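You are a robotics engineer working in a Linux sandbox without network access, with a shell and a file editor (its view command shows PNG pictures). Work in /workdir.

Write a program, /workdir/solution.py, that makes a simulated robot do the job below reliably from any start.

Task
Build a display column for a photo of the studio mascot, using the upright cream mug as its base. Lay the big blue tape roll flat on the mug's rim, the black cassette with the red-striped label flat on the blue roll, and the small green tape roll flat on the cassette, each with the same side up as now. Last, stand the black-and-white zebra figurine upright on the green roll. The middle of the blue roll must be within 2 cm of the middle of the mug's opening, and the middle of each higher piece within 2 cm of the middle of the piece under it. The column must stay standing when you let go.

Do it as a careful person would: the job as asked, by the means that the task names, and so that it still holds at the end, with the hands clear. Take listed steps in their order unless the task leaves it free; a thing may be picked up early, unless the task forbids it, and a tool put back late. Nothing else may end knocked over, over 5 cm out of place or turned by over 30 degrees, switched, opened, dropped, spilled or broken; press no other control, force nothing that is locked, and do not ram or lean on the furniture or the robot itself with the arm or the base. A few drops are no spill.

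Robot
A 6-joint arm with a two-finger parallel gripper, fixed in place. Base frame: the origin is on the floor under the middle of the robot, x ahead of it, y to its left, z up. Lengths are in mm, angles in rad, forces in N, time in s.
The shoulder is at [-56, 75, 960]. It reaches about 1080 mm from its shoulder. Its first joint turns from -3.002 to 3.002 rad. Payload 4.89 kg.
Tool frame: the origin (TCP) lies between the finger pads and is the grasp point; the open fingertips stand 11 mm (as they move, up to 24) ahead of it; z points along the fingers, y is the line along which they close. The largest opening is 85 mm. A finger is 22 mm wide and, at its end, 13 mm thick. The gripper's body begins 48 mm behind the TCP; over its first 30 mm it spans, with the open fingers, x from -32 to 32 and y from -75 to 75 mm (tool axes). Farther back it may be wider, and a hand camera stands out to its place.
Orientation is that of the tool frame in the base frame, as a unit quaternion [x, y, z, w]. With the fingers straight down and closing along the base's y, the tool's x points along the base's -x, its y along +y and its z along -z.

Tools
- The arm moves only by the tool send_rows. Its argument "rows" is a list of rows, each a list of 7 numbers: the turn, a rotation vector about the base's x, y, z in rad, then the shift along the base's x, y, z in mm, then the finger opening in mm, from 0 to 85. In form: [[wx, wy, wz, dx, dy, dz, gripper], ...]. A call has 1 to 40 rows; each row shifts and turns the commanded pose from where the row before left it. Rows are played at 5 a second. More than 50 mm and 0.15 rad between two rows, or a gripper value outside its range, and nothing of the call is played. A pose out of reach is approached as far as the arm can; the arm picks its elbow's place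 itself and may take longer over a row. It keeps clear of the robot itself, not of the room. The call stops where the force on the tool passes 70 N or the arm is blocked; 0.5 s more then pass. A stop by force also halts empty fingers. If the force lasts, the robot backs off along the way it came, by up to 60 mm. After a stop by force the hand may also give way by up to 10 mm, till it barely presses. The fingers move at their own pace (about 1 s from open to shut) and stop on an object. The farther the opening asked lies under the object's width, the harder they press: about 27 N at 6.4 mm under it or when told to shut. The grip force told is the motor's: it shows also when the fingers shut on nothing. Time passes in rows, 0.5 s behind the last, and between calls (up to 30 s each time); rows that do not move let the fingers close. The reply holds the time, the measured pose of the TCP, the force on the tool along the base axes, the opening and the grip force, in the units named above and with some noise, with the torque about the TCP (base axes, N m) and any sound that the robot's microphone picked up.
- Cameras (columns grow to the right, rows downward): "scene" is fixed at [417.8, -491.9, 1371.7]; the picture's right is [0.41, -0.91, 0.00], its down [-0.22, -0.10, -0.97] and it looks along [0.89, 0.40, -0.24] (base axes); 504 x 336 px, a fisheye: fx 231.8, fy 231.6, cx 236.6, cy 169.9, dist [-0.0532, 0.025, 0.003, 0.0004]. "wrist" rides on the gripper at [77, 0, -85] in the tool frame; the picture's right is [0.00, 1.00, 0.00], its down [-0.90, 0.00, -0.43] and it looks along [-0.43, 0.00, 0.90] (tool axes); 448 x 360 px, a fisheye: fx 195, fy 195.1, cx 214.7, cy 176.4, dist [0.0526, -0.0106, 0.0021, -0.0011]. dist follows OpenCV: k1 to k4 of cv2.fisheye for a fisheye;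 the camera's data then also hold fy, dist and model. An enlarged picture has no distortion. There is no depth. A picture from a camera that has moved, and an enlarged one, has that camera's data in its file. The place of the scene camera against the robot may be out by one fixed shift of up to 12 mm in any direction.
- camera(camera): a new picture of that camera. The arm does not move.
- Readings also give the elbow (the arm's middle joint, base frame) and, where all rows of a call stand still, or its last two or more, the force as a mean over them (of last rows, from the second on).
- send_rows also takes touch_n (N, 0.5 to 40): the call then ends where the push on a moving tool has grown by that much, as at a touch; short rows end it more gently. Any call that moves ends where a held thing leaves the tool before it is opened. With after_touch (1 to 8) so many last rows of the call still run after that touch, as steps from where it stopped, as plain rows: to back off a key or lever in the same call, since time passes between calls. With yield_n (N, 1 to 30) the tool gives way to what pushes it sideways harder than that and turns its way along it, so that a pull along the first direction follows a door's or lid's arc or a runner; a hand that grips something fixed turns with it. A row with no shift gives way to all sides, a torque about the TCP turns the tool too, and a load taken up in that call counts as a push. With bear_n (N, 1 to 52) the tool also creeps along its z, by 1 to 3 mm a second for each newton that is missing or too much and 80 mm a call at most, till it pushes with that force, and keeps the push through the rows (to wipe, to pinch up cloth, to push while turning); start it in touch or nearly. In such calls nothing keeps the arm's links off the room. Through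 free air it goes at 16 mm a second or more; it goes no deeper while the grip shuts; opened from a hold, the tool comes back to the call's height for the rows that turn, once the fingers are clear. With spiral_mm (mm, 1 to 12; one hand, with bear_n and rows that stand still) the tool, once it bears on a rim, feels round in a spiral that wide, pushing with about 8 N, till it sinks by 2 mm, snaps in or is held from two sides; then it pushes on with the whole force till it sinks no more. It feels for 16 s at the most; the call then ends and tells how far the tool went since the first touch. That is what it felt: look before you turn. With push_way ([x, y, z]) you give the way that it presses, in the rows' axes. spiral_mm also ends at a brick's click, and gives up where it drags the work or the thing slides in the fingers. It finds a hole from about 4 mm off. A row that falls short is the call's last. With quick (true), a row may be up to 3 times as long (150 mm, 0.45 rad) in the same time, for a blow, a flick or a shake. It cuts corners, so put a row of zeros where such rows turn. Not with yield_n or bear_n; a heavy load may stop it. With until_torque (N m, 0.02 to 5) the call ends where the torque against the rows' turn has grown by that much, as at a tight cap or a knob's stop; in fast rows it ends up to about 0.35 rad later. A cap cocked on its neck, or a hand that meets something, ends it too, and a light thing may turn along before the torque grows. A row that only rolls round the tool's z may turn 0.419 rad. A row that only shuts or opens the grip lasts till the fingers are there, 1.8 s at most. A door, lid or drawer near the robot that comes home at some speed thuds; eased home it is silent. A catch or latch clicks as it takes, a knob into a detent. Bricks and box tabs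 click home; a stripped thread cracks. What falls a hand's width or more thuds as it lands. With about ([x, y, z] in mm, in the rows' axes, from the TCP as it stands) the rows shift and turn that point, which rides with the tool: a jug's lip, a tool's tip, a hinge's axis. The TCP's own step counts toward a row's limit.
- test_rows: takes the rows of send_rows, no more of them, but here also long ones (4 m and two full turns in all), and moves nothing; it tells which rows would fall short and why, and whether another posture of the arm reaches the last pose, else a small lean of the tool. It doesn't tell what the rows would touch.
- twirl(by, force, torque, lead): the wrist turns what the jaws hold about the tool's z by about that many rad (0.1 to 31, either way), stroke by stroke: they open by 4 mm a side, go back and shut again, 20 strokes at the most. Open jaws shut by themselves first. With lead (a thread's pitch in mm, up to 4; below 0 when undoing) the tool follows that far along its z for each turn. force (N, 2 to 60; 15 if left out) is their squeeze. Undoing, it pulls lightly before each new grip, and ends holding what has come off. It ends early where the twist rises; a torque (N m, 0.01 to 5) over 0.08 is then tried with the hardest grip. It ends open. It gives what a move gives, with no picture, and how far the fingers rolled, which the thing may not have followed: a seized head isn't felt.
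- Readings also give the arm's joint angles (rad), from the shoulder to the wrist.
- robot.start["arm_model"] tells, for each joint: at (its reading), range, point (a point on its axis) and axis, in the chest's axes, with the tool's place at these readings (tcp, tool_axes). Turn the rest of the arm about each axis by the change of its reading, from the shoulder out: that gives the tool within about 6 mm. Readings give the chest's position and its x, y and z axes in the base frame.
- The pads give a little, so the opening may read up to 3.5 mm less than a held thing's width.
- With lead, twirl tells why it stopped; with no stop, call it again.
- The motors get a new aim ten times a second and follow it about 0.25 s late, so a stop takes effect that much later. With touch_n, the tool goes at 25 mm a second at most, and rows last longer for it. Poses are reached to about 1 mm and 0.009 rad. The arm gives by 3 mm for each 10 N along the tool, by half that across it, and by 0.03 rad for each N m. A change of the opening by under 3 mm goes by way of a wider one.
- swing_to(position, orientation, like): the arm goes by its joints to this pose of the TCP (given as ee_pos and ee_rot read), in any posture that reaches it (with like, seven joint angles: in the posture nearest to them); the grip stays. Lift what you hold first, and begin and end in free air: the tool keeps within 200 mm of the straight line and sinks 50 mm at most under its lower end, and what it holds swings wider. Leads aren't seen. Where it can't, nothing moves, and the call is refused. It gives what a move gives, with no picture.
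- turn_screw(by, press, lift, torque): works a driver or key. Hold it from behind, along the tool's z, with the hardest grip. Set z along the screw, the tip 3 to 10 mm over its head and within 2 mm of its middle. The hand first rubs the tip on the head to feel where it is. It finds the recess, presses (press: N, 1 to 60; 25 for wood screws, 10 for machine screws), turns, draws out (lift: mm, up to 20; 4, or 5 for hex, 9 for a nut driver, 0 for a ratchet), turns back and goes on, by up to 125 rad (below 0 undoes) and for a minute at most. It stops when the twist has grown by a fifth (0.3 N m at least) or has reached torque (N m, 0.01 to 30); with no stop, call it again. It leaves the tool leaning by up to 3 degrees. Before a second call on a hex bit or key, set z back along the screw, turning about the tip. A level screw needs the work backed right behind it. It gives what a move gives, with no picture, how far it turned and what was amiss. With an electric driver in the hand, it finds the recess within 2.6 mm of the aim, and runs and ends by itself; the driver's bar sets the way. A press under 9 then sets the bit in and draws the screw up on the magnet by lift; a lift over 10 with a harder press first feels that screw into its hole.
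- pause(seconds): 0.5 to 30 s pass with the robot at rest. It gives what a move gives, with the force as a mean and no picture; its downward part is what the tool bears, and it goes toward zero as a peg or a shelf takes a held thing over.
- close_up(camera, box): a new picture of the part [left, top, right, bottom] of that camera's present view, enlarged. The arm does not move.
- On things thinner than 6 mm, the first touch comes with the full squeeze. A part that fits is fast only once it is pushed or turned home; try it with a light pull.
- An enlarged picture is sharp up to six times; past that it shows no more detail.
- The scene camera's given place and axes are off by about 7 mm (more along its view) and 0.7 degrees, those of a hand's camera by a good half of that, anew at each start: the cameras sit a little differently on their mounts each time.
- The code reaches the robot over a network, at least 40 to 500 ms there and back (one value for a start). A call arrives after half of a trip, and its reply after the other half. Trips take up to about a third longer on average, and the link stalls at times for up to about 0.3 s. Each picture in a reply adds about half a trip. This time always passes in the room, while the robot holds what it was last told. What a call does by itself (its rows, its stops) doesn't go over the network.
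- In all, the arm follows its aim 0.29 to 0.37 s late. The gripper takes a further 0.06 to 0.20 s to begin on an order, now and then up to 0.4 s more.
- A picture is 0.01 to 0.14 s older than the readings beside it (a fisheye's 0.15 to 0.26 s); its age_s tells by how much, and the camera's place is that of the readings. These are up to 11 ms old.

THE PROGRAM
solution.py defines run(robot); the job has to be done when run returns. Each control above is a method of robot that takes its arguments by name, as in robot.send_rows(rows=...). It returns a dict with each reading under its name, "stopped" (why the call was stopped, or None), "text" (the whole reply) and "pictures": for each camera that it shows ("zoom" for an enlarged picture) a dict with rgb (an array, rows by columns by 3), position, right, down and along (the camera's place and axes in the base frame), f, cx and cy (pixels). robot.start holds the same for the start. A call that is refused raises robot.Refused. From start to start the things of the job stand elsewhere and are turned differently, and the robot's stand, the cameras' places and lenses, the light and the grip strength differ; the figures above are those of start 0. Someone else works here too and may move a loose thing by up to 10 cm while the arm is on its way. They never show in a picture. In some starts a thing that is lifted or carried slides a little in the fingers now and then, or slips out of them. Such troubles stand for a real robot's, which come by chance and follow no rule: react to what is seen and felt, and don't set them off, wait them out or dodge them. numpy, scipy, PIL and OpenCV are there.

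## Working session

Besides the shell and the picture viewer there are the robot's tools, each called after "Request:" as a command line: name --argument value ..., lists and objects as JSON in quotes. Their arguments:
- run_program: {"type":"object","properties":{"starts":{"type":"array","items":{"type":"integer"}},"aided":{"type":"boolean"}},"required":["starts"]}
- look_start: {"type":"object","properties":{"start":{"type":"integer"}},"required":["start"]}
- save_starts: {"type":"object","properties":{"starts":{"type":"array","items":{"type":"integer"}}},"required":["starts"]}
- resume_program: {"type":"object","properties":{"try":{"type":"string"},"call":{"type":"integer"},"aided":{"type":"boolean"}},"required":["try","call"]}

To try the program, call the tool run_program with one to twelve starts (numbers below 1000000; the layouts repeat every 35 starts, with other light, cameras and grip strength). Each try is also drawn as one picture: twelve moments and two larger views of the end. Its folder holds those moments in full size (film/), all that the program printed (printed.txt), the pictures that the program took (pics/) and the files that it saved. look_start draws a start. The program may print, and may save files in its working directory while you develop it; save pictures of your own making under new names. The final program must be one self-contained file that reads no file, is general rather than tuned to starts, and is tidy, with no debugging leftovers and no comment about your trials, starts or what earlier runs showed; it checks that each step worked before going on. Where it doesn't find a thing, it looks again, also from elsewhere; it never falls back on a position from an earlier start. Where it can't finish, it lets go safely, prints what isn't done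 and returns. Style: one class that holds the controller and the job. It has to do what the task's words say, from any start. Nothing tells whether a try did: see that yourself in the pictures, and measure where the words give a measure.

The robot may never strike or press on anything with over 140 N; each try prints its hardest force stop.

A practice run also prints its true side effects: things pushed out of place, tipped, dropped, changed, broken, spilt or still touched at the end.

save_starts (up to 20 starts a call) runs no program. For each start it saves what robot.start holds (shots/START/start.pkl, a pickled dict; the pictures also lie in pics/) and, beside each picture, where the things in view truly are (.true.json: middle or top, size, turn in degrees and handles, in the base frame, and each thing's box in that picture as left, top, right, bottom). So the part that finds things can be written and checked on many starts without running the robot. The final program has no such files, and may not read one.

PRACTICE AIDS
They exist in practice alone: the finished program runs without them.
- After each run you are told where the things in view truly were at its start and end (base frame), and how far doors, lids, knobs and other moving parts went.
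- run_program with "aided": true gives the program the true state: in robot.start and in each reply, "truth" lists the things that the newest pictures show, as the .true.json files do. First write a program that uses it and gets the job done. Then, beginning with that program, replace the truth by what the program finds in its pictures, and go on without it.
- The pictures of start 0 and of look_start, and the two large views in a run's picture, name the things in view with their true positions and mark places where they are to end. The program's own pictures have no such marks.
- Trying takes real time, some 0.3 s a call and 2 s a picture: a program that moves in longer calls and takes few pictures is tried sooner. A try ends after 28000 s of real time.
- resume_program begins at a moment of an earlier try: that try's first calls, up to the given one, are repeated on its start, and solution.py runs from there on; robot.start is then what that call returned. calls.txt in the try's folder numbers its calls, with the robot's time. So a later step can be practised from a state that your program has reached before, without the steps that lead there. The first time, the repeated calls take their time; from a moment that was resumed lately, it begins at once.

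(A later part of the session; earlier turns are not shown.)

```bash
cd /workdir; cat src/20_motion.py src/30_camera.py src/40_marks.py
```

```text
    # ---- Moving

    def send(self, poses, settle=2, **options):
        """Leads the tool from where it is through poses, a row each. Returns why it was stopped, if it was."""
        poses = [self.tool(), *poses]
        rows = [[*Rotation.from_matrix(b[:3, :3] @ a[:3, :3].T).as_rotvec().tolist(),
                 *(b - a)[:3, 3].tolist(), self.grip] for a, b in zip(poses, poses[1:])]
        rows += [[0, 0, 0, 0, 0, 0, self.grip]] * settle
        for first in range(0, len(rows), 40):
            self.reading = self.robot.send_rows(rows=rows[first:first + 40], **options)
            if self.held and self.reading["opening"] < 0.4 * GRIPS[self.held[0]][1]:
                name, offset = self.held
                self.held, self.lost_at = None, self.tool() @ offset
                raise InterruptedError(f"the {name} slipped out of the fingers")
            if self.reading["stopped"]:
                break
        return self.reading["stopped"]

    @staticmethod
    def line(start, end, step):
        """Poses along the straight way from start (left out) to end."""
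        turn = Rotation.from_matrix(end[:3, :3] @ start[:3, :3].T).as_rotvec()
        count = int(max(np.linalg.norm((end - start)[:3, 3]) / step, np.linalg.norm(turn) * 300 / step)) + 1
        shares = np.linspace(0, 1, count + 1)[1:]
        poses = start + shares[:, None, None] * (end - start)
        poses[:, :3, :3] = Rotation.from_rotvec(shares[:, None] * turn).as_matrix() @ start[:3, :3]
        return poses

    def slide(self, pose, step=15, exact=False, **options):
        """A straight move; if exact, what is missed is made up for."""
        stopped = self.send(self.line(self.tool(), pose, step), **options)
        for _ in range(3 if exact else 0):
            if stopped or np.linalg.norm((pose - self.tool())[:3, 3]) < 0.7:
                break
            stopped = self.send(self.line(self.tool(), pose, step), **options)
        return stopped

    def set_grip(self, opening):
        self.grip = float(opening)
        self.send([], settle=3)

    def joint_line(self, start, end, step):
        """Joint angles from start (left out) to end, about step mm apart at the tool."""
        poses = self.forward(np.linspace(start, end, 33))[0]
        shift = np.linalg.norm(np.diff(poses[:, :3, 3], axis=0), axis=1)
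        turn = Rotation.from_matrix(poses[1:, :3, :3] @ np.swapaxes(poses[:-1, :3, :3], 1, 2)).magnitude()
        count = int(32 * max(shift.max(), 270 * turn.max()) / step) + 1
        return np.linspace(start, end, count + 1)[1:]

    def route(self, start, goal, margin):
        """Joint-space waypoints from start to goal that keep the margin, or what the two ends allow near them."""
        ends = np.array([start, goal])
        end_poses = self.forward(ends)[0]
        end_room = self.clearance(ends, spacing=16) - 2

        def free(a, b):
            way = self.joint_line(a, b, 14)
            poses, balls, _ = self.forward(way)
            apart = np.linalg.norm(poses[:, None, :3, 3] - end_poses[:, :3, 3], axis=-1)
            needed = np.minimum(margin, (end_room + 0.15 * apart).min(1))
            off_column = np.linalg.norm(poses[:, :2, 3] - self.base[:2], axis=1).min() > 290
            return off_column and np.all(self.clearance(way, spacing=16) >= needed)

        if free(start, goal):
            return [goal]
        for spread in (1, 2, 3):
            shares = self.random.uniform(-0.1, 1.1, (300, 1)).clip(0, 1)
            poses = self.forward(start + shares * (goal - start))[0]
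            offsets = self.random.uniform([-90, -50, -10], [10, 50, 90], (300, 3)) * spread
            vias, reached = self.inverse(self.shifted(poses, offsets @ self.desk[:3, :3].T))
            vias = vias[reached]
            vias = vias[self.clearance(vias, spacing=16) >= margin]
            weights = np.array([6, 5, 3, 2, 2, 1])
            length = lambda a, b: np.linalg.norm((a - b) * weights, axis=-1)
            vias = vias[np.argsort(length(vias, start) + length(vias, goal))][::2][:40]
            from_start, to_goal = [], []
            for via in vias:
                first, second = free(start, via), free(via, goal)
                if first and second:
                    return [via, goal]
                from_start += [via] * int(first)
                to_goal += [via] * int(second)
            pairs = sorted(((a, b) for a in from_start for b in to_goal),
                           key=lambda p: length(start, p[0]) + length(*p) + length(p[1], goal))
            for a, b in pairs[:30]:
                if free(a, b):
                    return [a, b, goal]
        return None

    def travel(self, pose, margin=28, step=36):
        """Goes through free air to a pose. Returns why it did not get there, if it did not."""
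        goal, reached = self.inverse(pose)
        waypoints = self.route(self.joints(), goal, margin) if reached else None
        if waypoints is None:
            return NO_WAY
        waypoints = [self.joints(), *waypoints]
        way = np.concatenate([self.joint_line(a, b, step) for a, b in zip(waypoints, waypoints[1:])])
        return self.send(self.forward(way)[0], settle=3)

    def rank(self, ways, costs, opening=None, without=(), least=6):
        """Sorts ways (rows of tool poses) by their cost, the room along them and the arm's travel to them.
        Returns the numbers and the costs of those that can be reached with the least room."""
        joints, reached = self.inverse(ways)
        numbers = np.flatnonzero(reached.all(1))
        room = np.full(len(ways), 35.0)
        for k in reversed(range(ways.shape[1])):
            if len(numbers):
                room[numbers] = np.minimum(room[numbers], self.clearance(joints[numbers, k], opening, without, 35, 14))
                numbers = numbers[room[numbers] >= least]
        first = joints[numbers, 0]
        costs = (costs[numbers] + 20 / room[numbers] + 0.12 * np.linalg.norm(first - self.joints(), axis=1)
                 + 0.15 * np.maximum(np.abs(first[:, 5]) - 1.6, 0) + np.maximum(0.6 - first[:, 2], 0))
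        return numbers[costs.argsort()], np.sort(costs)

    def go_to_any(self, poses):
        """Goes to the first of the poses to which there is a way, and returns its number."""
        for number, pose in enumerate(poses[:8]):
            stopped = self.travel(pose)
            if not stopped:
                return number
            if stopped != NO_WAY:
                raise InterruptedError(f"the arm was stopped on its way: {stopped}")
        return None

    # ---- Pictures

    @staticmethod
    def camera_pose(picture):
        pose = np.eye(4)
        pose[:3] = np.column_stack([picture[key] for key in ("right", "down", "along", "position")])
        return pose

    def eye(self, picture, mount_error=None):
        """Where the hand camera truly was for a picture."""
        return self.camera_pose(picture) @ self.nudge(self.mount_error if mount_error is None else mount_error)

    @staticmethod
    def lens(picture, seen):
        """Pixels of points given in the camera's frame."""
        flat, depth = seen[..., :2], seen[..., 2:]
        if picture.get("model") == "fisheye":
            radius = np.linalg.norm(flat, axis=-1, keepdims=True) + 1e-9
            angle = np.arctan2(radius, depth)
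            flat = flat * (angle / radius * np.polyval(np.float32([*picture["dist"][::-1], 1]), angle ** 2))
        else:
            flat = flat / np.maximum(depth, 1e-3)
        return flat * np.float32([picture["f"], picture.get("fy", picture["f"])]) + np.float32(
            [picture["cx"], picture["cy"]])

    def project(self, picture, points, mount_error=None):
        return self.lens(picture, self.apply(np.linalg.inv(self.eye(picture, mount_error)), points))

    @staticmethod
    def sample(image, pixels):
        flat = np.clip(pixels, -50, 2000).astype(np.float32).reshape(len(pixels), -1, 2)
        return cv2.remap(image, flat, None, cv2.INTER_LINEAR).reshape(pixels.shape[:-1] + image.shape[2:])

    def prepare(self, picture):
        """Adds a picture's colours as floats and a mask of what is neither the hand nor the lens's rim."""
        height, width = picture["rgb"].shape[:2]
        clear = np.ones((height, width), np.float32)
        if picture.get("model") == "fisheye":
            rows, columns = np.indices((height, width))
            clear[np.hypot(columns - picture["cx"], rows - picture["cy"]) > 1.13 * picture["f"]] = 0
        to_camera = np.linalg.inv(self.mount @ self.nudge(self.mount_error))
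        for part in self.hand_parts(np.clip(self.reading["opening"], 0, 85))[:11]:
            seen = self.apply(to_camera, part)
            pixels = np.clip(self.lens(picture, seen[seen[:, 2] > 8]), -5000, 5000)
            cv2.fillConvexPoly(clear, cv2.convexHull(pixels.astype(np.int32)), 0)
        grow = 2 * int(picture["f"] * 0.015) + 1
        return dict(picture, colour=picture["rgb"] + np.float32(12), clear=cv2.erode(clear, np.ones((grow, grow))))

    def look(self):
        return self.prepare(self.robot.camera(camera="wrist")["pictures"]["wrist"])

    def look_closely(self, points):
        """An enlarged picture that holds the points."""
        wide = self.robot.start["pictures"]["wrist"]
        eye = self.tool() @ self.mount @ self.nudge(self.mount_error)
        pixels = self.lens(wide, self.apply(np.linalg.inv(eye), points))
        size = np.array(wide["rgb"].shape[1::-1])
        half = np.clip(np.ptp(pixels, axis=0).max() / 2 + 4, 36, 150)
        middle = np.clip((pixels.min(0) + pixels.max(0)) / 2, half, size - half)
        box = np.concatenate([middle - half, middle + half]).round().astype(int).tolist()
        return self.prepare(self.robot.close_up(camera="wrist", box=box)["pictures"]["zoom"])

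    # ---- What the things look like

    def make_marks(self):
        """Points on each thing's colour edges, in its own frame. A mark has six rows: its place, the way along
        the edge, the way out across it, the normals of two faces (it shows where just one of them does) and
        the weights of the colour that lies inside."""
        def ring(radius, count):
            angles = np.arange(count) * 2 * np.pi / count
            out = np.stack([np.cos(angles), np.sin(angles), 0 * angles], -1)
            return radius * out, out

        def path(corners, spacing):
            """Points along a line through corners; outside is on its right."""
            points, out = [], []
            for a, b in zip(np.insert(corners[:-1], 2, 0, axis=1), np.insert(corners[1:], 2, 0, axis=1)):
                length = np.linalg.norm(b - a)
                count = max(int(length / spacing), 1)
                points += [a + (b - a) * (k + 0.5) / count for k in range(count)]
                out += [np.cross(b - a, UP) / length] * count
            return np.array(points), np.array(out)

        def marks(*rows):
            return np.stack(np.broadcast_arrays(*rows), 1)

        def flat(shape, height, colour):
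            points, out = shape
            return marks(points + height * UP, np.cross(UP, out), out, UP, 0 * UP, colour)

        def brim(shape, height, face, colour):
            points, out = shape
            return marks(points + height * UP, np.cross(UP, out), (out + face) / 2 ** 0.5, face, out, colour)

        def walled(shape, height, colour):
            return [brim(shape, height, UP, colour), brim(shape, 0, -UP, colour)]

        def oblong(half, low, high):
            return path([(-half, low), (half, low), (half, high), (-half, high), (-half, low)], 9)

        mouth = ring(35.5, 20)
        keyboard = path([(80, -629), (67, -1050), (179, -1054), (192, -627), (80, -629)], 40)
        found = {
            "desk": [flat(path([(170, 0), (0, 0), (0, -320)], 14), DESK_TOP, 2 * BRIGHT), flat(keyboard, 812, PALE),
                     flat(path([(200, -462), (197, -615)], 20), DESK_TOP, -BRIGHT),
                     flat(path([(214, -630), (208, -970)], 60), DESK_TOP, -BRIGHT)],
            "mug": [*walled(ring(39.4, 56), 94, PALE), brim((mouth[0], -mouth[1]), 94.5, UP, 2 * BRIGHT)],
            "blue roll": [*walled(ring(56, 48), 25, BLUE), flat(ring(41, 40), 25, -BLUE)],
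            "cassette": [*walled(oblong(49.8, -31.8, 31.6), 8.7, -BRIGHT), flat(oblong(45.2, 15.2, 29.7), 8.7, BRIGHT),
                         flat(oblong(45.2, -14.7, -2.5), 8.7, RED + BRIGHT)],
            "green roll": [*walled(ring(31, 40), 19, GREEN), flat(ring(20.2, 24), 19, -GREEN)],
        }
        return {name: np.concatenate(parts) for name, parts in found.items()}
```

```bash
cd /workdir; cat src/50_finding.py src/55_looking.py
```

```text
    # ---- Finding things

    def showing(self, marks, picture, poses):
        """Which of a thing's marks face the camera, for each of its poses."""
        eyes = np.einsum("...i,...ij", self.eye(picture)[:3, 3] - poses[..., :3, 3], poses[..., :3, :3])
        first, second = (eyes @ marks[:, k].T > np.sum(marks[:, k] * marks[:, 0], -1) for k in (3, 4))
        return first != second

    def hidden(self, eye, points, without, by_held=True):
        """Which points lie behind the furniture, another thing or what the hand holds."""
        obstacles = self.obstacles(without) if self.desk is not None else []
        if by_held and self.held and self.held[0] not in without:
            obstacles += self.solids(self.held[0], self.tool() @ self.held[1])
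        rays = points[:, None] + np.linspace(0.17, 1, 40)[:, None] ** 2 * (eye - points)[:, None]
        return self.gap(rays, 0, obstacles, 1) < 0

    def score(self, marks, picture, poses, span):
        """For each pose, how well the colours span mm to either side of the marks agree with them; 1 at best."""
        marks = marks[self.showing(marks, picture, poses[::len(poses) // 200 + 1]).any(0)]
        points = np.concatenate([marks[:, 0] - span * marks[:, 2], marks[:, 0] + span * marks[:, 2]])
        points = np.float32(np.insert(points, 3, 1, axis=1))
        to_camera = np.linalg.inv(self.eye(picture))
        distance = np.median(np.linalg.norm(self.apply(to_camera, self.apply(poses[len(poses) // 2], marks[:, 0])), axis=1))
        blur = np.clip(0.4 * span * picture["f"] / distance, 0.3, 8)
        image = np.dstack([np.log(cv2.GaussianBlur(picture["colour"], (0, 0), blur)), picture["clear"]])
        scores = []
        for some in np.array_split(poses, len(poses) // 1500 + 1):
            seen = (np.float32(to_camera @ some)[:, :3].reshape(-1, 4) @ points.T).reshape(len(some), 3, -1)
            inside, outside = np.split(self.sample(image, self.lens(picture, seen.swapaxes(1, 2))), 2, axis=1)
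            showing = self.showing(marks, picture, some)
            clear = showing & (inside[..., 3] + outside[..., 3] > 1.99)
            contrast = np.clip(np.einsum("nmk,mk->nm", (inside - outside)[..., :3], np.float32(marks[:, 5])), -0.7, 0.7)
            scores.append(np.sum(contrast * clear, 1) / (0.35 * (showing.sum(1) + clear.sum(1)) + 1))
        return np.concatenate(scores)

    def trace(self, name, picture, pose, reach):
        """Looks for each mark's edge within reach mm of where the pose puts it. Returns the marks that have one,
        the rays to their edges in the camera's frame, the size of a pixel there, and how many marks are in view."""
        eye = self.eye(picture)
        marks = self.marks[name][self.showing(self.marks[name], picture, pose)]
        marks = marks[~self.hidden(eye[:3, 3], self.apply(pose, marks[:, 0]), (name, "desk", *ORDER[:ORDER.index(name) if name in self.column else 0]))]
        if not len(marks):
            return marks, np.zeros((0, 3)), np.zeros(0), 0
        to_camera = np.linalg.inv(eye) @ pose
        points = self.apply(to_camera, marks[:, 0])
        along, out = marks[:, 1] @ to_camera[:3, :3].T, marks[:, 2] @ to_camera[:3, :3].T
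        across = np.cross(points, along)
        across *= (np.sign(np.sum(across * out, 1)) / np.linalg.norm(across, axis=1))[:, None]
        pixel = np.linalg.norm(points, axis=1) / picture["f"]
        step = max(0.5 * np.median(pixel), 0.2)
        count = int(reach / step) + 2
        offsets = np.arange(-count - 5, count + 6) * step
        spots = (points[:, None, None] + offsets[:, None, None] * across[:, None, None]
                 + np.linspace(-5, 5, 5)[:, None] * step * along[:, None, None])
        pixels = self.lens(picture, spots)
        clear = self.sample(picture["clear"], pixels).min(2)[:, 5:-5] > 0.99
        colour = self.sample(picture["colour"], pixels).mean(2)
        change = gaussian_filter1d(colour, 2, axis=1, order=1) / (gaussian_filter1d(colour, 5, axis=1) + 1)
        slope = -6 * np.einsum("nmk,nk->nm", change, marks[:, 5])[:, 5:-5]
        peaks = (slope[:, 1:-1] > np.maximum(slope[:, :-2], slope[:, 2:])) & clear[:, 1:-1]
        worth = np.minimum(slope[:, 1:-1], 0.8) * peaks * (1 - 0.5 * (offsets[6:-6] / offsets[6]) ** 2)
        best = worth.argmax(1)
        before, peak, after = (slope[np.arange(len(marks)), best + k] for k in range(3))
        offset = offsets[6 + best] + 0.5 * step * (after - before) / np.maximum(2 * peak - before - after, 1e-6)
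        found = worth.max(1) > 0.13
        return marks[found], (points + offset[:, None] * across)[found], pixel[found], np.sum(clear[:, count] | found)

    def fit(self, name, pictures, pose, freedom, reach=5, calibrate=False):
        """Moves a pose, by about freedom at most, until the marks lie on their edges. Returns it, the share of
        the marks in view that do, and their number. With calibrate, the camera's seat is fitted too."""
        spread = np.concatenate([freedom, MOUNT_SPREAD * calibrate])
        free = spread > 0
        values = np.concatenate([np.zeros(6), self.mount_error])

        def misses(scaled):
            values[free] = scaled * spread[free]
            result = []
            for picture, (marks, rays, pixel, _) in zip(pictures, traces):
                to_camera = np.linalg.inv(self.eye(picture, values[6:])) @ pose @ self.nudge(values[:6])
                normals = np.cross(rays, marks[:, 1] @ to_camera[:3, :3].T)
                miss = np.sum(self.apply(to_camera, marks[:, 0]) * normals, 1) / np.linalg.norm(normals, axis=1)
                result.append(miss / np.maximum(pixel, 0.9))
            return np.concatenate(result)

        def residuals(scaled, tolerance):
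            miss = misses(scaled)
            return np.concatenate([miss / (1 + (miss / tolerance) ** 2) ** 0.375, 0.7 * scaled])

        for share in (1, 0.6, 0.35):
            traces = [self.trace(name, picture, pose @ self.nudge(values[:6]), reach * share) for picture in pictures]
            scaled = least_squares(residuals, values[free] / spread[free], args=(2 * share,), max_nfev=30).x
            agree = int(np.sum(np.abs(misses(scaled)) < 1))
            self.mount_error = values[6:].copy()
        return pose @ self.nudge(values[:6]), agree / max(sum(trace[3] for trace in traces), 1), agree

    def search(self, name, picture, poses, span, freedom, tries=3):
        """Fits a thing from the best few of the poses. Returns the best fit."""
        if len(poses) > 6000:
            scores = self.score(self.marks[name][::len(self.marks[name]) // 28], picture, poses, span)
            poses = poses[scores.argsort()[-6000:]]
        scores = self.score(self.marks[name], picture, poses, span)
        ends = self.marks[name][::len(self.marks[name]) // 6, 0]
        fits = []
        for _ in range(tries):
            pose = poses[scores.argmax()]
            fits.append(self.fit(name, [picture], pose, freedom, reach=1.5 * span))
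            scores[np.linalg.norm(self.apply(poses, ends) - self.apply(pose, ends), axis=-1).max(1) < 3 * span] = -1
        return max(fits, key=lambda fit: fit[1] * fit[2] ** 0.5)

    def sight_desk(self, picture, roll):
        """Looks for the desk about the place where the blue roll lies on it."""
        spots = self.grid(np.arange(-400, -20, 14), np.arange(40, 640, 14), [0])
        turns = self.frame(roll * [1, 1, 0], np.radians(np.arange(0, 360, 2.5)))
        poses = (turns[:, None] @ self.frame(spots)).reshape(-1, 4, 4)
        ahead = np.sum((poses[:, :3, 3] - self.base) * poses[:, :3, 0], 1)
        return self.search("desk", picture, poses[(ahead > 150) & (ahead < 800)], 12, [30, 30, 0, 0, 0, 0.1])

    def sight_roll(self, picture):
        """Looks for the blue roll at the desk's height, anywhere within reach."""
        spots = self.grid(*[np.arange(-1100, 1100, 5)] * 2, [DESK_TOP]) + self.base * [1, 1, 0]
        blue = np.log(picture["colour"]) @ BLUE
        blue = cv2.dilate(np.float32(blue > np.median(blue) + 0.3) * picture["clear"], np.ones((5, 5)))
        band = np.array([[48, 0, 25], [0, 48, 25], [-48, 0, 25], [0, -48, 25]])
        spots = spots[self.sample(blue, self.project(picture, spots.reshape(440, -1, 1, 3) + band)).sum(-1).ravel() > 1.5]
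        return self.search("blue roll", picture, self.frame(spots), 4, ON_TABLE) if len(spots) else (None, 0, 0)

    # ---- Looking

    def glare(self, target, eyes):
        """How strongly the lamp shines back from a level face at the target into each eye, from 0 to 1."""
        mirrored = (target - self.apply(self.desk, LAMP)) * [1, 1, -1]
        rays = eyes - target
        angle = np.arccos(rays @ mirrored / np.linalg.norm(rays, axis=-1) / np.linalg.norm(mirrored))
        return np.clip(1.5 - angle / 0.35, 0, 1)

    def view(self, name, points, distances, earlier, slants=(0, 0.2, 0.4)):
        """Takes the camera to where it sees the points well, and otherwise than from the earlier tool poses.
        A slant is the angle between the fingers and the line of sight. What the hand holds stays level."""
        target = points.mean(0)
        if self.held:
            headings, slants, distances = self.grid(np.arange(24) * np.pi / 12, (-0.25, -0.1), distances).T
            poses = self.frame(0 * UP, headings) @ np.linalg.inv(self.held[1])
        else:
            headings, tilts, slants, distances = self.grid(np.arange(18) * np.pi / 9, (0, 0.3, 0.6), slants, distances).T
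            poses = self.hand_pose(0 * UP, headings, tilts)
        rays = np.cos(slants)[:, None] * poses[:, :3, 2] - np.sin(slants)[:, None] * poses[:, :3, 0]
        eyes = target - distances[:, None] * rays
        poses[:, :3, 3] = eyes - poses[:, :3, :3] @ self.mount[:3, 3]
        steep = 0.9 if name == "zebra" else 0.1
        costs = np.abs(np.arccos(-rays[:, 2]) - steep) + 1.5 * self.glare(target, eyes) + distances / 400
        for pose in earlier:
            costs += 1.5 * np.maximum(poses[:, :3, 1] @ pose[:3, 1], 0) ** 2
        numbers, costs = self.rank(poses[:, None], costs, least=14)
        some = points[::len(points) // 12 + 1]
        costs = costs[:60] + [3 * self.hidden(eye, some, (name, "desk"), False).mean() for eye in eyes[numbers[:60]]]
        arrived = self.go_to_any(poses[numbers[costs.argsort()]]) is not None
        earlier.append(self.tool())
        return arrived

    def around(self, pose, reach, step, turns):
        """Level poses on a square grid about a pose."""
        steps = np.arange(-(reach // step), reach // step + 1) * step
        x, y, turn = self.grid(steps, steps, turns).T
        return self.frame(pose[:3, 3] + np.stack([x, y, 0 * x], -1), self.turn_of(pose) + turn)

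    def turns(self, name, reach=np.pi):
        """The turns at which to look for a thing, up to reach either way."""
        step = {"cassette": 0.13, "zebra": 0.17}.get(name, 9)
        return np.arange(-(reach // step), reach // step + 1) * step

    def believe(self, name, fit):
        """Takes a fit for the thing's place if it is a good one."""
        pose, share, count = fit
        good = share > 0.55 and count > 0.15 * len(self.marks[name])
        if good:
            self.places[name] = pose
        return good

    def observe(self, name, reach=14, freedom=ON_TABLE):
        """Measures a thing from where the hand is, if it lies within reach of where it is thought to be."""
        pose = self.places[name]
        picture = self.look_closely(self.apply(pose, self.outline(name, reach)))
        near = reach < 30
        poses = self.around(pose, reach, 2 if near else 3.5, self.turns(name, 0.3 if near else np.pi))
        self.picture = picture
        return self.believe(name, self.search(name, picture, poses, 2 if near else 3, freedom))

    def survey(self, names, areas):
        """Looks for things all over areas of the desk (x and y ranges, height), from one side after another."""
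        missing, earlier = list(names), []
        for (xs, ys, height) in areas * 3:
            for name in missing:
                self.places.pop(name, None)
            spots = self.grid(np.arange(*xs, 4), np.arange(*ys, 4), [height])
            spots = spots[self.gap(self.apply(self.desk, spots + 25 * UP)[:, None], 0, self.obstacles(ORDER), 20) > 15]
            points = self.apply(self.desk, spots[::97])
            if not self.view(missing[0], points, (380, 460), earlier, (0.2, 0.35)):
                continue
            picture = self.look_closely(np.concatenate([points, points + 60 * UP]))
            for name in missing[:]:
                poses = self.desk @ self.frame(spots[:, None], self.turns(name)).reshape(-1, 4, 4)
                if self.believe(name, self.search(name, picture, poses, 3, ON_TABLE, tries=5)):
                    missing.remove(name)
            if not missing:
                return
        raise RuntimeError(f"the {missing[0]} was not found")

    def locate(self, name):
        """Goes where a thing is well seen and measures it; looks farther afield if it has been moved."""
        earlier = []
        for _ in range(4):
            pose = self.places[name]
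            self.view(name, self.apply(pose, self.outline(name, levels=(1,))), (170, 210, 260, 340), earlier)
            if self.observe(name):
                return True
            if self.observe(name, 130):
                earlier = []
        return False

    def find_desk(self):
        """Draws the hand back and looks round for the blue roll, then for the desk under it."""
        picture = self.prepare(self.robot.start["pictures"]["wrist"])
        towards = self.tool()[:3, 3] - self.base
        for aside in (0, 0, 0.5, -0.5, 1, -1, 1.6, -1.6, 0):
            roll, share, count = self.sight_roll(picture)
            if share > 0.45 and count > 25:
                towards, aside = roll[:3, 3] - self.base, aside / 4
            heading = np.clip(np.arctan2(towards[1], towards[0]) + aside, -1.8, 1.8)
            lookout = self.base + [390 * np.cos(heading), 390 * np.sin(heading), 340]
            goal = self.inverse(self.hand_pose(lookout, heading, 0.3))[0]
            self.send(self.forward(self.joint_line(self.joints(), goal, 36))[0], settle=3)
            picture = self.look()
            roll, share, count = self.sight_roll(picture)
            if share > 0.45 and count > 25:
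                desk, share, count = self.sight_desk(picture, roll[:3, 3])
                if share > 0.6 and count > 34:
                    self.desk = desk
                    return picture
        raise RuntimeError("the desk with the blue roll was not found")

    def calibrate(self):
        """Finds the camera's true seat from views of the blue roll, near and far and from several sides."""
        name, pictures, earlier = "blue roll", [], []
        views = [((330, 380), (0, 0.1)), ((150, 180), (0.4, 0.5)), ((300, 350), (0.4, 0.5)), ((170, 210), (0, 0.1))]
        for distances, slants in views * 3:
            before = self.places[name]
            self.view(name, self.apply(before, self.outline(name, levels=(1,))), distances, earlier[-3:], slants)
            earlier.append(self.tool())
            if self.observe(name, 26, LOOSE):
                pictures.append(self.picture)
                self.places[name] = self.frame([*self.places[name][:2, 3], DESK_TOP])
            else:
                self.survey([name], [FREE_DESK])
            if len(pictures) >= 4:
                self.mount_error = np.zeros(6)
                self.places[name] = self.fit(name, pictures[-4:], self.places[name], ON_TABLE, 14, calibrate=True)[0]
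                fit = self.fit(name, pictures[-4:], self.places[name], ON_TABLE, calibrate=True)
                if fit[1] > 0.8 and self.believe(name, fit):
                    return
                self.mount_error = np.zeros(6)
        raise RuntimeError("the hand camera's seat could not be measured")
```

```bash
cd /workdir; cat src/60_handling.py src/70_job.py; cat dev/build.py dev/x_log.py dev/x_main.py dev/view.py
```

```text
    # ---- Picking up and putting down

    def grasps(self, name):
        """The ways to hold a piece, as tool poses in its own frame, and their costs."""
        all_round = np.arange(36) * np.pi / 18
        if name == "zebra":
            askew, side, tilt, depth = self.grid(np.radians(np.arange(-40, 41, 5)), (-1, 1), (1.13, 1.25), (16, 12, 8, 5)).T
            poses = self.hand_pose([0, 0, 25], side * np.pi / 2 + askew, tilt)
            ahead = depth - self.tip_length(GRIPS[name][1])
            return self.shifted(poses, ahead[:, None] * poses[:, :3, 2]), 3 * askew ** 2 + 16 / depth
        heading, tilt, wall = {
            "blue roll": self.grid(all_round, (0, 0.12), (-47.3, 47.3)),
            "cassette": self.grid((0, np.pi), np.arange(-0.2, 0.91, 0.1), [0]),
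            "green roll": self.grid(all_round, np.arange(0, 0.91, 0.15), [0]),
        }[name].T
        poses = self.hand_pose(0 * UP, heading, tilt)
        lowest = 4 if name == "blue roll" else 1.8
        tips = 10 * np.sin(tilt) * np.array([np.cos(heading), np.sin(heading), 0 * tilt]) + np.outer(
            UP, lowest + 11 * np.abs(np.sin(tilt)))
        poses[:, :3, 3] = tips.T + wall[:, None] * poses[:, :3, 1] - self.tip_length(GRIPS[name][1]) * poses[:, :3, 2]
        return poses, 1.2 * np.abs(tilt)

    def backed(self, poses, *lengths):
        """For each tool pose, those that lie the lengths back along the fingers."""
        return poses[..., None, :, :] @ self.frame(-np.outer(lengths, UP))

    def plan_grasp(self, name):
        """The grasps that are open as things stand, best first, and their costs."""
        place = self.places[name]
        grasps, costs = self.grasps(name)
        ways = self.backed(place @ grasps, 65, 32, 0)
        ways = np.concatenate([ways, self.shifted(ways[:, ::2], 12 * UP)], 1)
        costs = costs + self.glare(place[:3, 3], (ways[:, 0] @ self.mount)[:, :3, 3])
        numbers, costs = self.rank(ways, costs, GRIPS[name][0], (name, *self.bearers(name)), least=4)
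        return grasps[numbers], costs

    def bearers(self, name):
        """What a piece may stand on, and the fingers therefore come close to."""
        return ("direct box", "green roll") if name == "zebra" else ("desk", *self.column[-1:][:name in self.column])

    def pick(self, name):
        """Grips a piece and lifts it clear."""
        opening, width, _ = GRIPS[name]
        self.set_grip(opening)
        for _ in range(4):
            before = self.places[name]
            grasps = self.plan_grasp(name)[0]
            number = self.go_to_any(self.backed(before @ grasps, 65)[:, 0])
            if number is None:
                raise RuntimeError(f"the {name} is out of the hand's reach")
            if not self.observe(name):
                self.find(name)
            elif np.linalg.norm(self.apply(self.places[name] - before, self.outline(name)), axis=1).max() < 7:
                break
        else:
            raise InterruptedError(f"the {name} could not be measured from close by")
        grasp, entry = self.places[name] @ grasps[number], self.tool()
        self.slide(self.backed(grasp, 38)[0])
        before = self.places[name]
        stopped = self.slide(self.backed(grasp, 4)[0], step=4, touch_n=5)
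        if stopped or not self.observe(name) or np.linalg.norm((self.places[name] - before)[:3, 3]) > 4:
            self.slide(entry)
            raise InterruptedError(f"the {name} was not between the fingers")
        self.slide(self.places[name] @ grasps[number], step=3, exact=True)
        self.set_grip((opening + width) / 2 - 2)
        self.set_grip(0)
        if abs(self.reading["opening"] - width) > 8:
            self.set_grip(opening)
            self.slide(entry)
            raise InterruptedError(f"the fingers did not close on the {name}")
        self.held = name, np.linalg.inv(self.tool()) @ self.places.pop(name)
        lifted = self.shifted(self.tool(), 12 * UP)
        self.send([*self.line(self.tool(), lifted, 4), *self.line(lifted, self.backed(lifted, 20)[0], 8)])
        self.check_hold()

    def check_hold(self):
        """Measures how the piece sits in the fingers now."""
        name, offset = self.held
        pose = self.tool() @ offset
        picture = self.look_closely(self.apply(pose, self.outline(name, 8)))
        self.picture = picture
        fit = self.fit(name, [picture], pose, LOOSE, 3)
        if fit[1] > 0.6:
            self.held = name, np.linalg.inv(self.tool()) @ fit[0]
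        return fit[1] > 0.6

    def seat(self, name, turn):
        """Where a piece belongs on the column, at a turn."""
        under = ORDER[ORDER.index(name) - 1]
        top = self.places[under][:3, 3] + HEIGHT[under] * UP
        return self.frame(top, turn) @ self.frame([-3 * (name == "zebra"), 0, 0])

    def plan_put(self, seats):
        """The numbers of the seats on which the held piece can be set down, best first."""
        name, offset = self.held
        tools = seats @ np.linalg.inv(offset)
        ways = np.concatenate([self.shifted(tools, 25 * UP)[:, None], self.backed(tools, 60, 30, 0)], 1)
        return self.rank(ways, np.zeros(len(ways)), GRIPS[name][2], ("desk", *self.column), least=4)[0]

    def lower(self, seat):
        """Sets the held piece down on a seat by touch. Returns how far above the seat it met something."""
        self.slide(self.shifted(seat, 12 * UP) @ np.linalg.inv(self.held[1]), step=8)
        self.check_hold()
        pose = seat @ np.linalg.inv(self.held[1])
        if not self.slide(self.shifted(pose, 4 * UP), step=3, exact=True, touch_n=3):
            self.slide(self.shifted(self.tool(), -9 * UP), step=0.6, touch_n=2.5, settle=0)
        return self.tool()[2, 3] - pose[2, 3]

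    def let_go(self):
        name, offset = self.held
        self.held, self.places[name] = None, self.tool() @ offset
        self.set_grip(self.reading["opening"] + 5)
        self.set_grip(GRIPS[name][2])
        self.send([*self.line(self.tool(), self.backed(self.tool(), 30)[0], 5), *self.backed(self.tool(), 40, 50, 60)])

    def put(self, name):
        """Sets the held piece on top of the column."""
        under = self.column[-1]
        turns = np.arange(36) * np.pi / 18
        for _ in range(4):
            self.find(under)
            self.check_hold()
            numbers = self.plan_put(self.seat(name, turns))
            seats = self.seat(name, turns[numbers])
            number = self.go_to_any(self.shifted(seats, 25 * UP) @ np.linalg.inv(self.held[1]))
            if number is None:
                raise RuntimeError(f"there is no room to set the {name} on the {under}")
            self.check_hold()
            miss = self.lower(seats[number])
            self.check_hold()
            if abs(miss) < 3:
                return self.let_go()
            self.slide(self.shifted(self.tool(), 30 * UP))
        raise RuntimeError(f"the {name} did not come to rest on the {under}")

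    # ---- The job

    def find(self, name):
        if name not in self.places or not self.locate(name):
            self.survey([name], [BOX_TOP if name == "zebra" else FREE_DESK])

    def stack(self, name):
        for _ in range(4):
            try:
                if name not in self.places:
                    self.find(name)
                self.pick(name)
                self.put(name)
                self.column.append(name)
                self.places[name] = self.frame(self.places[name][:3, 3] * [1, 1, 0] + self.seat(name, 0)[:3, 3] * UP, self.turn_of(self.places[name]))
                self.locate(name)
                return
            except InterruptedError as trouble:
                print(f"Trying again: {trouble}.")
        raise RuntimeError(f"the {name} could not be stacked")

    def build(self):
        overview = self.find_desk()
        self.survey(ORDER[:4], [FREE_DESK])
        self.calibrate()
        self.desk = self.fit("desk", [overview], self.desk, [30, 30, 0, 0, 0, 0.1], 14)[0]
        for name in ORDER[1:]:
            self.stack(name)


def run(robot):
    ColumnBuilder(robot).build()
import glob,sys
def text(): return ''.join(open(f).read() for f in sorted(glob.glob('/workdir/src/*.py')))
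def module():
    import types; m=types.ModuleType('sol'); open('/tmp/sol.py','w').write(text()); exec(compile(text(),'/tmp/sol.py','exec'),m.__dict__); return m
if __name__=='__main__':
    open('/workdir/solution.py','w').write(text()+''.join('\n'+open(f).read() for f in sys.argv[1:]))
import pickle,time,traceback
_NAMES={'mug':'mug','masking tape':'blue roll','cassette':'cassette','insulating tape':'green roll','zebra figurine':'zebra'}
def _truepose(t):
    n=_NAMES[t['name']]; a=np.radians(t['yaw']); p=np.array(t['centre'],float); p[2]=t['foot_top_z'][0]
    if n=='mug': p[:2]-=19*np.array([np.cos(a),np.sin(a)])
    if n=='zebra': a+=np.pi; p[:2]-=12.5*np.array([np.cos(a),np.sin(a)])
    return ColumnBuilder.frame(p,a)
class _Spy:
    def __init__(s,r): s._r=r; s.start=r.start; s.Refused=r.Refused; s.truth={}; s.n=0; s.clock=0; s.notes=[]; s.take(r.start)
    def take(s,x):
        T=x.get('truth') or []
        if isinstance(T,dict): T=T.get('things',[])
        for t in T:
            if t['name'] in _NAMES: s.truth[_NAMES[t['name']]]=t
        s.clock=x.get('clock',s.clock)
    def __getattr__(s,k):
        def f(**kw):
            x=getattr(s._r,k)(**kw); s.n+=1; s.take(x)
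            if x.get('stopped') and 'as much as was asked' not in x['stopped'] or 'out of reach' in x['text'] or 'thud' in x['text'] or 'sound' in x['text']: _say(s,'!!',k,x.get('stopped'),x.get('ee_pos'),x.get('opening'),x.get('wrist_force'),[l[:150] for l in x['text'].split('\n') if any(w in l for w in('reach','thud','sound','hear'))])
            return x
        return f
def _say(spy,*a):
    with open('trace.txt','a') as f: print(spy.n,round(spy.clock),*a,file=f)
def _instrument(robot):
    spy=_Spy(robot); b=ColumnBuilder(spy); recs=[]; r1=lambda x:np.round(x,1).tolist()
    def state(): return dict(reading={k:v for k,v in b.reading.items() if k not in('pictures','truth')},places=dict(b.places),held=b.held,column=list(b.column),desk=b.desk,mount_error=b.mount_error.copy(),grip=b.grip,truth=dict(spy.truth),call=spy.n)
    for m in('look','look_closely'):
        def w(*a,_f=getattr(b,m)):
            p=_f(*a); recs.append(dict(state(),pic={k:v for k,v in p.items() if k not in('colour','clear')},fits=[])); return p
        setattr(b,m,w)
    def fitlog(name,r):
        t=spy.truth.get(name); e=''
        if t and r[0] is not None: e='err %s tilt %s/%s'%(r1((r[0]-_truepose(t))[:3,3]),r1(np.degrees(np.arccos(min(r[0][2,2],1)))),t['tilt'])
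        if recs: recs[-1]['fits'].append((name,r))
        _say(spy,'  #%d'%(len(recs)-1),name,round(r[1],2),r[2],e)
    depth=[0]
    for m in('search','fit'):
        def w(name,*a,_f=getattr(b,m),**k):
            depth[0]+=1; r=_f(name,*a,**k); depth[0]-=1
            if not depth[0]: fitlog(name,r)
            return r
        setattr(b,m,w)
    for m in('pick','put','lower','let_go','calibrate','survey','find_desk','stack','locate','park','set_aside'):
        if not hasattr(b,m): continue
        def w(*a,_f=getattr(b,m),_m=m,**k):
            _say(spy,_m,*[x for x in a if isinstance(x,str)]); r=_f(*a,**k)
            if _m=='calibrate': _say(spy,' mount',r1(b.mount_error*[1,1,1,57,57,57]))
            if _m=='lower': _say(spy,' miss',r1(r),b.reading['wrist_force'],b.reading['opening'])
            if _m=='pick': _say(spy,' held',b.reading['opening'],'tilt',r1(np.degrees(np.arccos(-b.tool()[2,2]))),r1(b.joints()))
            return r
        setattr(b,m,w)
    return spy,b,recs,state
def run(robot):
    spy,b,recs,state=_instrument(robot)
    try: _main(spy,b) if '_main' in globals() else b.build()
    except Exception: _say(spy,traceback.format_exc()); print(traceback.format_exc()[-300:])
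    finally: pickle.dump((robot.start,recs),open('log.pkl','wb')); _say(spy,'end cpu',round(time.process_time()))
def _main(spy,b):
    b.desk=b.frame([0,0,0],np.radians(-45))@b.frame([450-49,650+200,0])
    def truth(tag):
        b.look(); t=spy.truth['zebra']; _say(spy,tag,t['centre'],t['yaw'],t['tilt'],t['foot_top_z'],'tool',b.reading['ee_pos'],b.reading['opening'],b.reading['wrist_force'],b.reading['stopped']); return _truepose(t)
    Z=b.desk@b.frame([328,-1077,1013],np.radians(68)); b.places['zebra']=Z
    tests=[('top',[0,0,52],-180,0,10,60,28),('top',[0,0,48],0,0,10,60,28),('E',[12,0,44],-90,45,14,85,73),('G',[0,0,16.5],-90,72,12,70,47),('G',[0,0,15.5],-108,75,9,66,47)]
    for tag,c,h,t,d,o,w in tests:
        b.set_grip(o)
        G=Z@b.hand_pose(c,np.radians(h),np.radians(t))@b.frame([0,0,d-b.tip_length(w)])
        P=b.backed(G,65)[0]; _say(spy,'---',tag,h,t,b.inverse(G)[1],b.travel(P,margin=15))
        Z=truth('before'); b.places['zebra']=Z
        G=Z@b.hand_pose(c,np.radians(h),np.radians(t))@b.frame([0,0,d-b.tip_length(w)]); P=b.backed(G,65)[0]; b.slide(P,exact=True)
        s=b.slide(G,step=2,touch_n=1.5); truth('in')
        if s: b.slide(P); continue
        b.slide(G,exact=True); b.set_grip((o+w)/2-2); b.set_grip(0); truth('closed'); b.look_closely(b.apply(Z,b.outline('zebra',3)))
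        b.slide(b.shifted(G,15*UP),step=4); truth('lifted'); 
        b.slide(b.shifted(G,[-20,40,15]),step=36); b.slide(b.shifted(G,5*UP),step=36,exact=True); truth('shaken')
        b.slide(b.shifted(G,-5*UP),step=0.6,touch_n=2.5); b.set_grip(b.reading['opening']+5); b.set_grip(o); b.slide(P,step=5); Z=truth('after'); b.places['zebra']=Z
import numpy as np, pickle, cv2, sys
from scipy.spatial.transform import Rotation as Rot
sys.path.insert(0,'/workdir/dev')
from explib import proj
def load(run): return pickle.load(open(f'/workdir/runs/{run}/log.pkl','rb'))
def rect(c,O,U,V,ur,vr,s=2.5,grid=20):
    u=np.arange(ur[0],ur[1],1/s); v=np.arange(vr[0],vr[1],1/s)
    uu,vv=np.meshgrid(u,v); P=np.array(O,float)+uu[...,None]*np.array(U,float)+vv[...,None]*np.array(V,float)
    q=proj(c,P).astype(np.float32)
    im=cv2.remap(c['rgb'][...,::-1].copy(),q[...,0],q[...,1],cv2.INTER_CUBIC)
    if grid:
        ov=im.copy()
        for a in range(int(np.ceil(ur[0]/grid))*grid,int(ur[1]),grid):
            X=int((a-ur[0])*s); cv2.line(ov,(X,0),(X,im.shape[0]),(0,255,0),1)
        for a in range(int(np.ceil(vr[0]/grid))*grid,int(vr[1]),grid):
            Y=int((a-vr[0])*s); cv2.line(ov,(0,Y),(im.shape[1],Y),(0,255,0),1)
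        im=cv2.addWeighted(im,0.75,ov,0.25,0)
        for a in range(int(np.ceil(ur[0]/grid/2))*grid*2,int(ur[1]),grid*2): cv2.putText(im,str(a),(int((a-ur[0])*s),12),0,0.4,(0,255,255),1)
        for a in range(int(np.ceil(vr[0]/grid/2))*grid*2,int(vr[1]),grid*2): cv2.putText(im,str(a),(0,int((a-vr[0])*s)),0,0.4,(0,255,255),1)
    return im
def gam(im,g=0.6): return (255*(im/255.)**g).astype(np.uint8)
def sheet(ims,n,path):
    H=max(i.shape[0] for i in ims); W=max(i.shape[1] for i in ims)
    ims=[np.pad(i,((0,H-i.shape[0]),(0,W-i.shape[1]),(0,0))) for i in ims]
    while len(ims)%n: ims.append(np.zeros_like(ims[0]))
    cv2.imwrite(path,np.vstack([np.hstack(ims[i:i+n]) for i in range(0,len(ims),n)]))
def rays(c,uv):
    uv=np.atleast_2d(np.array(uv,float)); x=(uv[:,0]-c['cx'])/c['f']; y=(uv[:,1]-c['cy'])/c.get('fy',c['f'])
    if c.get('model')=='fisheye':
        t=np.hypot(x,y); th=t.copy(); k=c['dist']
        for i in range(10): th=t/(1+k[0]*th**2+k[1]*th**4+k[2]*th**6+k[3]*th**8)
        d=np.c_[np.sin(th)*x/t,np.sin(th)*y/t,np.cos(th)]
    else: d=np.c_[x,y,np.ones(len(x))]
    d=d@np.array([c['right'],c['down'],c['along']]); return d/np.linalg.norm(d,axis=1)[:,None]
POSE=pickle.load(open('/workdir/pose.pkl','rb'))
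def todesk(c,s):
    th,t=POSE[s]; R=Rot.from_euler('z',-th,degrees=True).as_matrix(); c=dict(c)
    c['position']=R@(c['position']-np.r_[t,0])
    for k in('right','down','along'): c[k]=R@c[k]
    return c
def start(s): return pickle.load(open(f'/workdir/shots/{s}/start.pkl','rb'))
def tri(obs):
    A=np.zeros((3,3));b=np.zeros(3)
    for c,uv in obs:
        d=rays(c,uv)[0]; M=np.eye(3)-np.outer(d,d); A+=M; b+=M@c['position']
    P=np.linalg.solve(A,b); return np.round(P),[round(float(np.linalg.norm(proj(c,P)-uv)),1) for c,uv in obs]
import types
def fake(S,st):
    return S.ColumnBuilder(types.SimpleNamespace(start=st))
def truedesk(s):
    th,t=POSE[s%35]; a=np.radians(th); M=np.eye(4); M[:2,:2]=[[np.cos(a),-np.sin(a)],[np.sin(a),np.cos(a)]]; M[:2,3]=t+M[:2,:2]@[450,650]; return M
import json
NAMES={'mug':'mug','masking tape':'blue roll','cassette':'cassette','insulating tape':'green roll','zebra figurine':'zebra'}
def truepose(t):
    n=NAMES[t['name']]; a=np.radians(t['yaw']); p=np.array(t['centre'],float); p[2]=t['foot_top_z'][0]
    if n=='mug': p[:2]-=19*np.array([np.cos(a),np.sin(a)])
    if n=='zebra': a+=np.pi; p[:2]-=12.5*np.array([np.cos(a),np.sin(a)])
    M=np.eye(4); M[:2,:2]=[[np.cos(a),-np.sin(a)],[np.sin(a),np.cos(a)]]; M[:3,3]=p; return M
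def truths(s):
    T={}
    for c in('scene','wrist'):
        for t in json.load(open(f'/workdir/shots/{s}/pics/000_{c}.true.json'))['things']:
            if t['name'] in NAMES: T[NAMES[t['name']]]=truepose(t)
    return T
def draw(b,name,pic,pose,reach=3,im=None,k=1):
    im=cv2.resize(pic['rgb'][...,::-1].copy(),None,fx=k,fy=k,interpolation=cv2.INTER_CUBIC) if im is None else im
    m=b.marks[name][b.showing(b.marks[name],pic,pose)]
    P=lambda u:tuple(int(round(x)) for x in (np.clip(u,-999,3000)+.5)*k-.5)
    for u in b.project(pic,b.apply(pose,m[:,0])): cv2.circle(im,P(u),1,(0,0,255),-1)
    if reach:
        for u in b.lens(pic,b.trace(name,pic,pose,reach)[1]): cv2.circle(im,P(u),1,(0,255,0),-1)
    return im
import glob
def run(tag,S):
    d=sorted(glob.glob(f'/workdir/runs/{tag}*'))[-1]; st,recs=pickle.load(open(d+'/log.pkl','rb')); b=fake(S,st); return b,recs
def restore(b,r):
    b.reading=r['reading']; b.places=dict(r['places']); b.held=r['held']; b.column=list(r['column']); b.desk=r['desk']; b.mount_error=r['mount_error'].copy(); b.grip=r['grip']
    return b.prepare(r['pic'])
def rect2(b,p,pose,z,R,s=5,grid=10):
    e=b.eye(p); c=dict(p,position=e[:3,3],right=e[:3,0],down=e[:3,1],along=e[:3,2])
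    return rect(c,b.apply(pose,[0,0,z]),pose[:3,0],-pose[:3,1],(-R[0],R[0]),(-R[1],R[1]),s=s,grid=grid)
```

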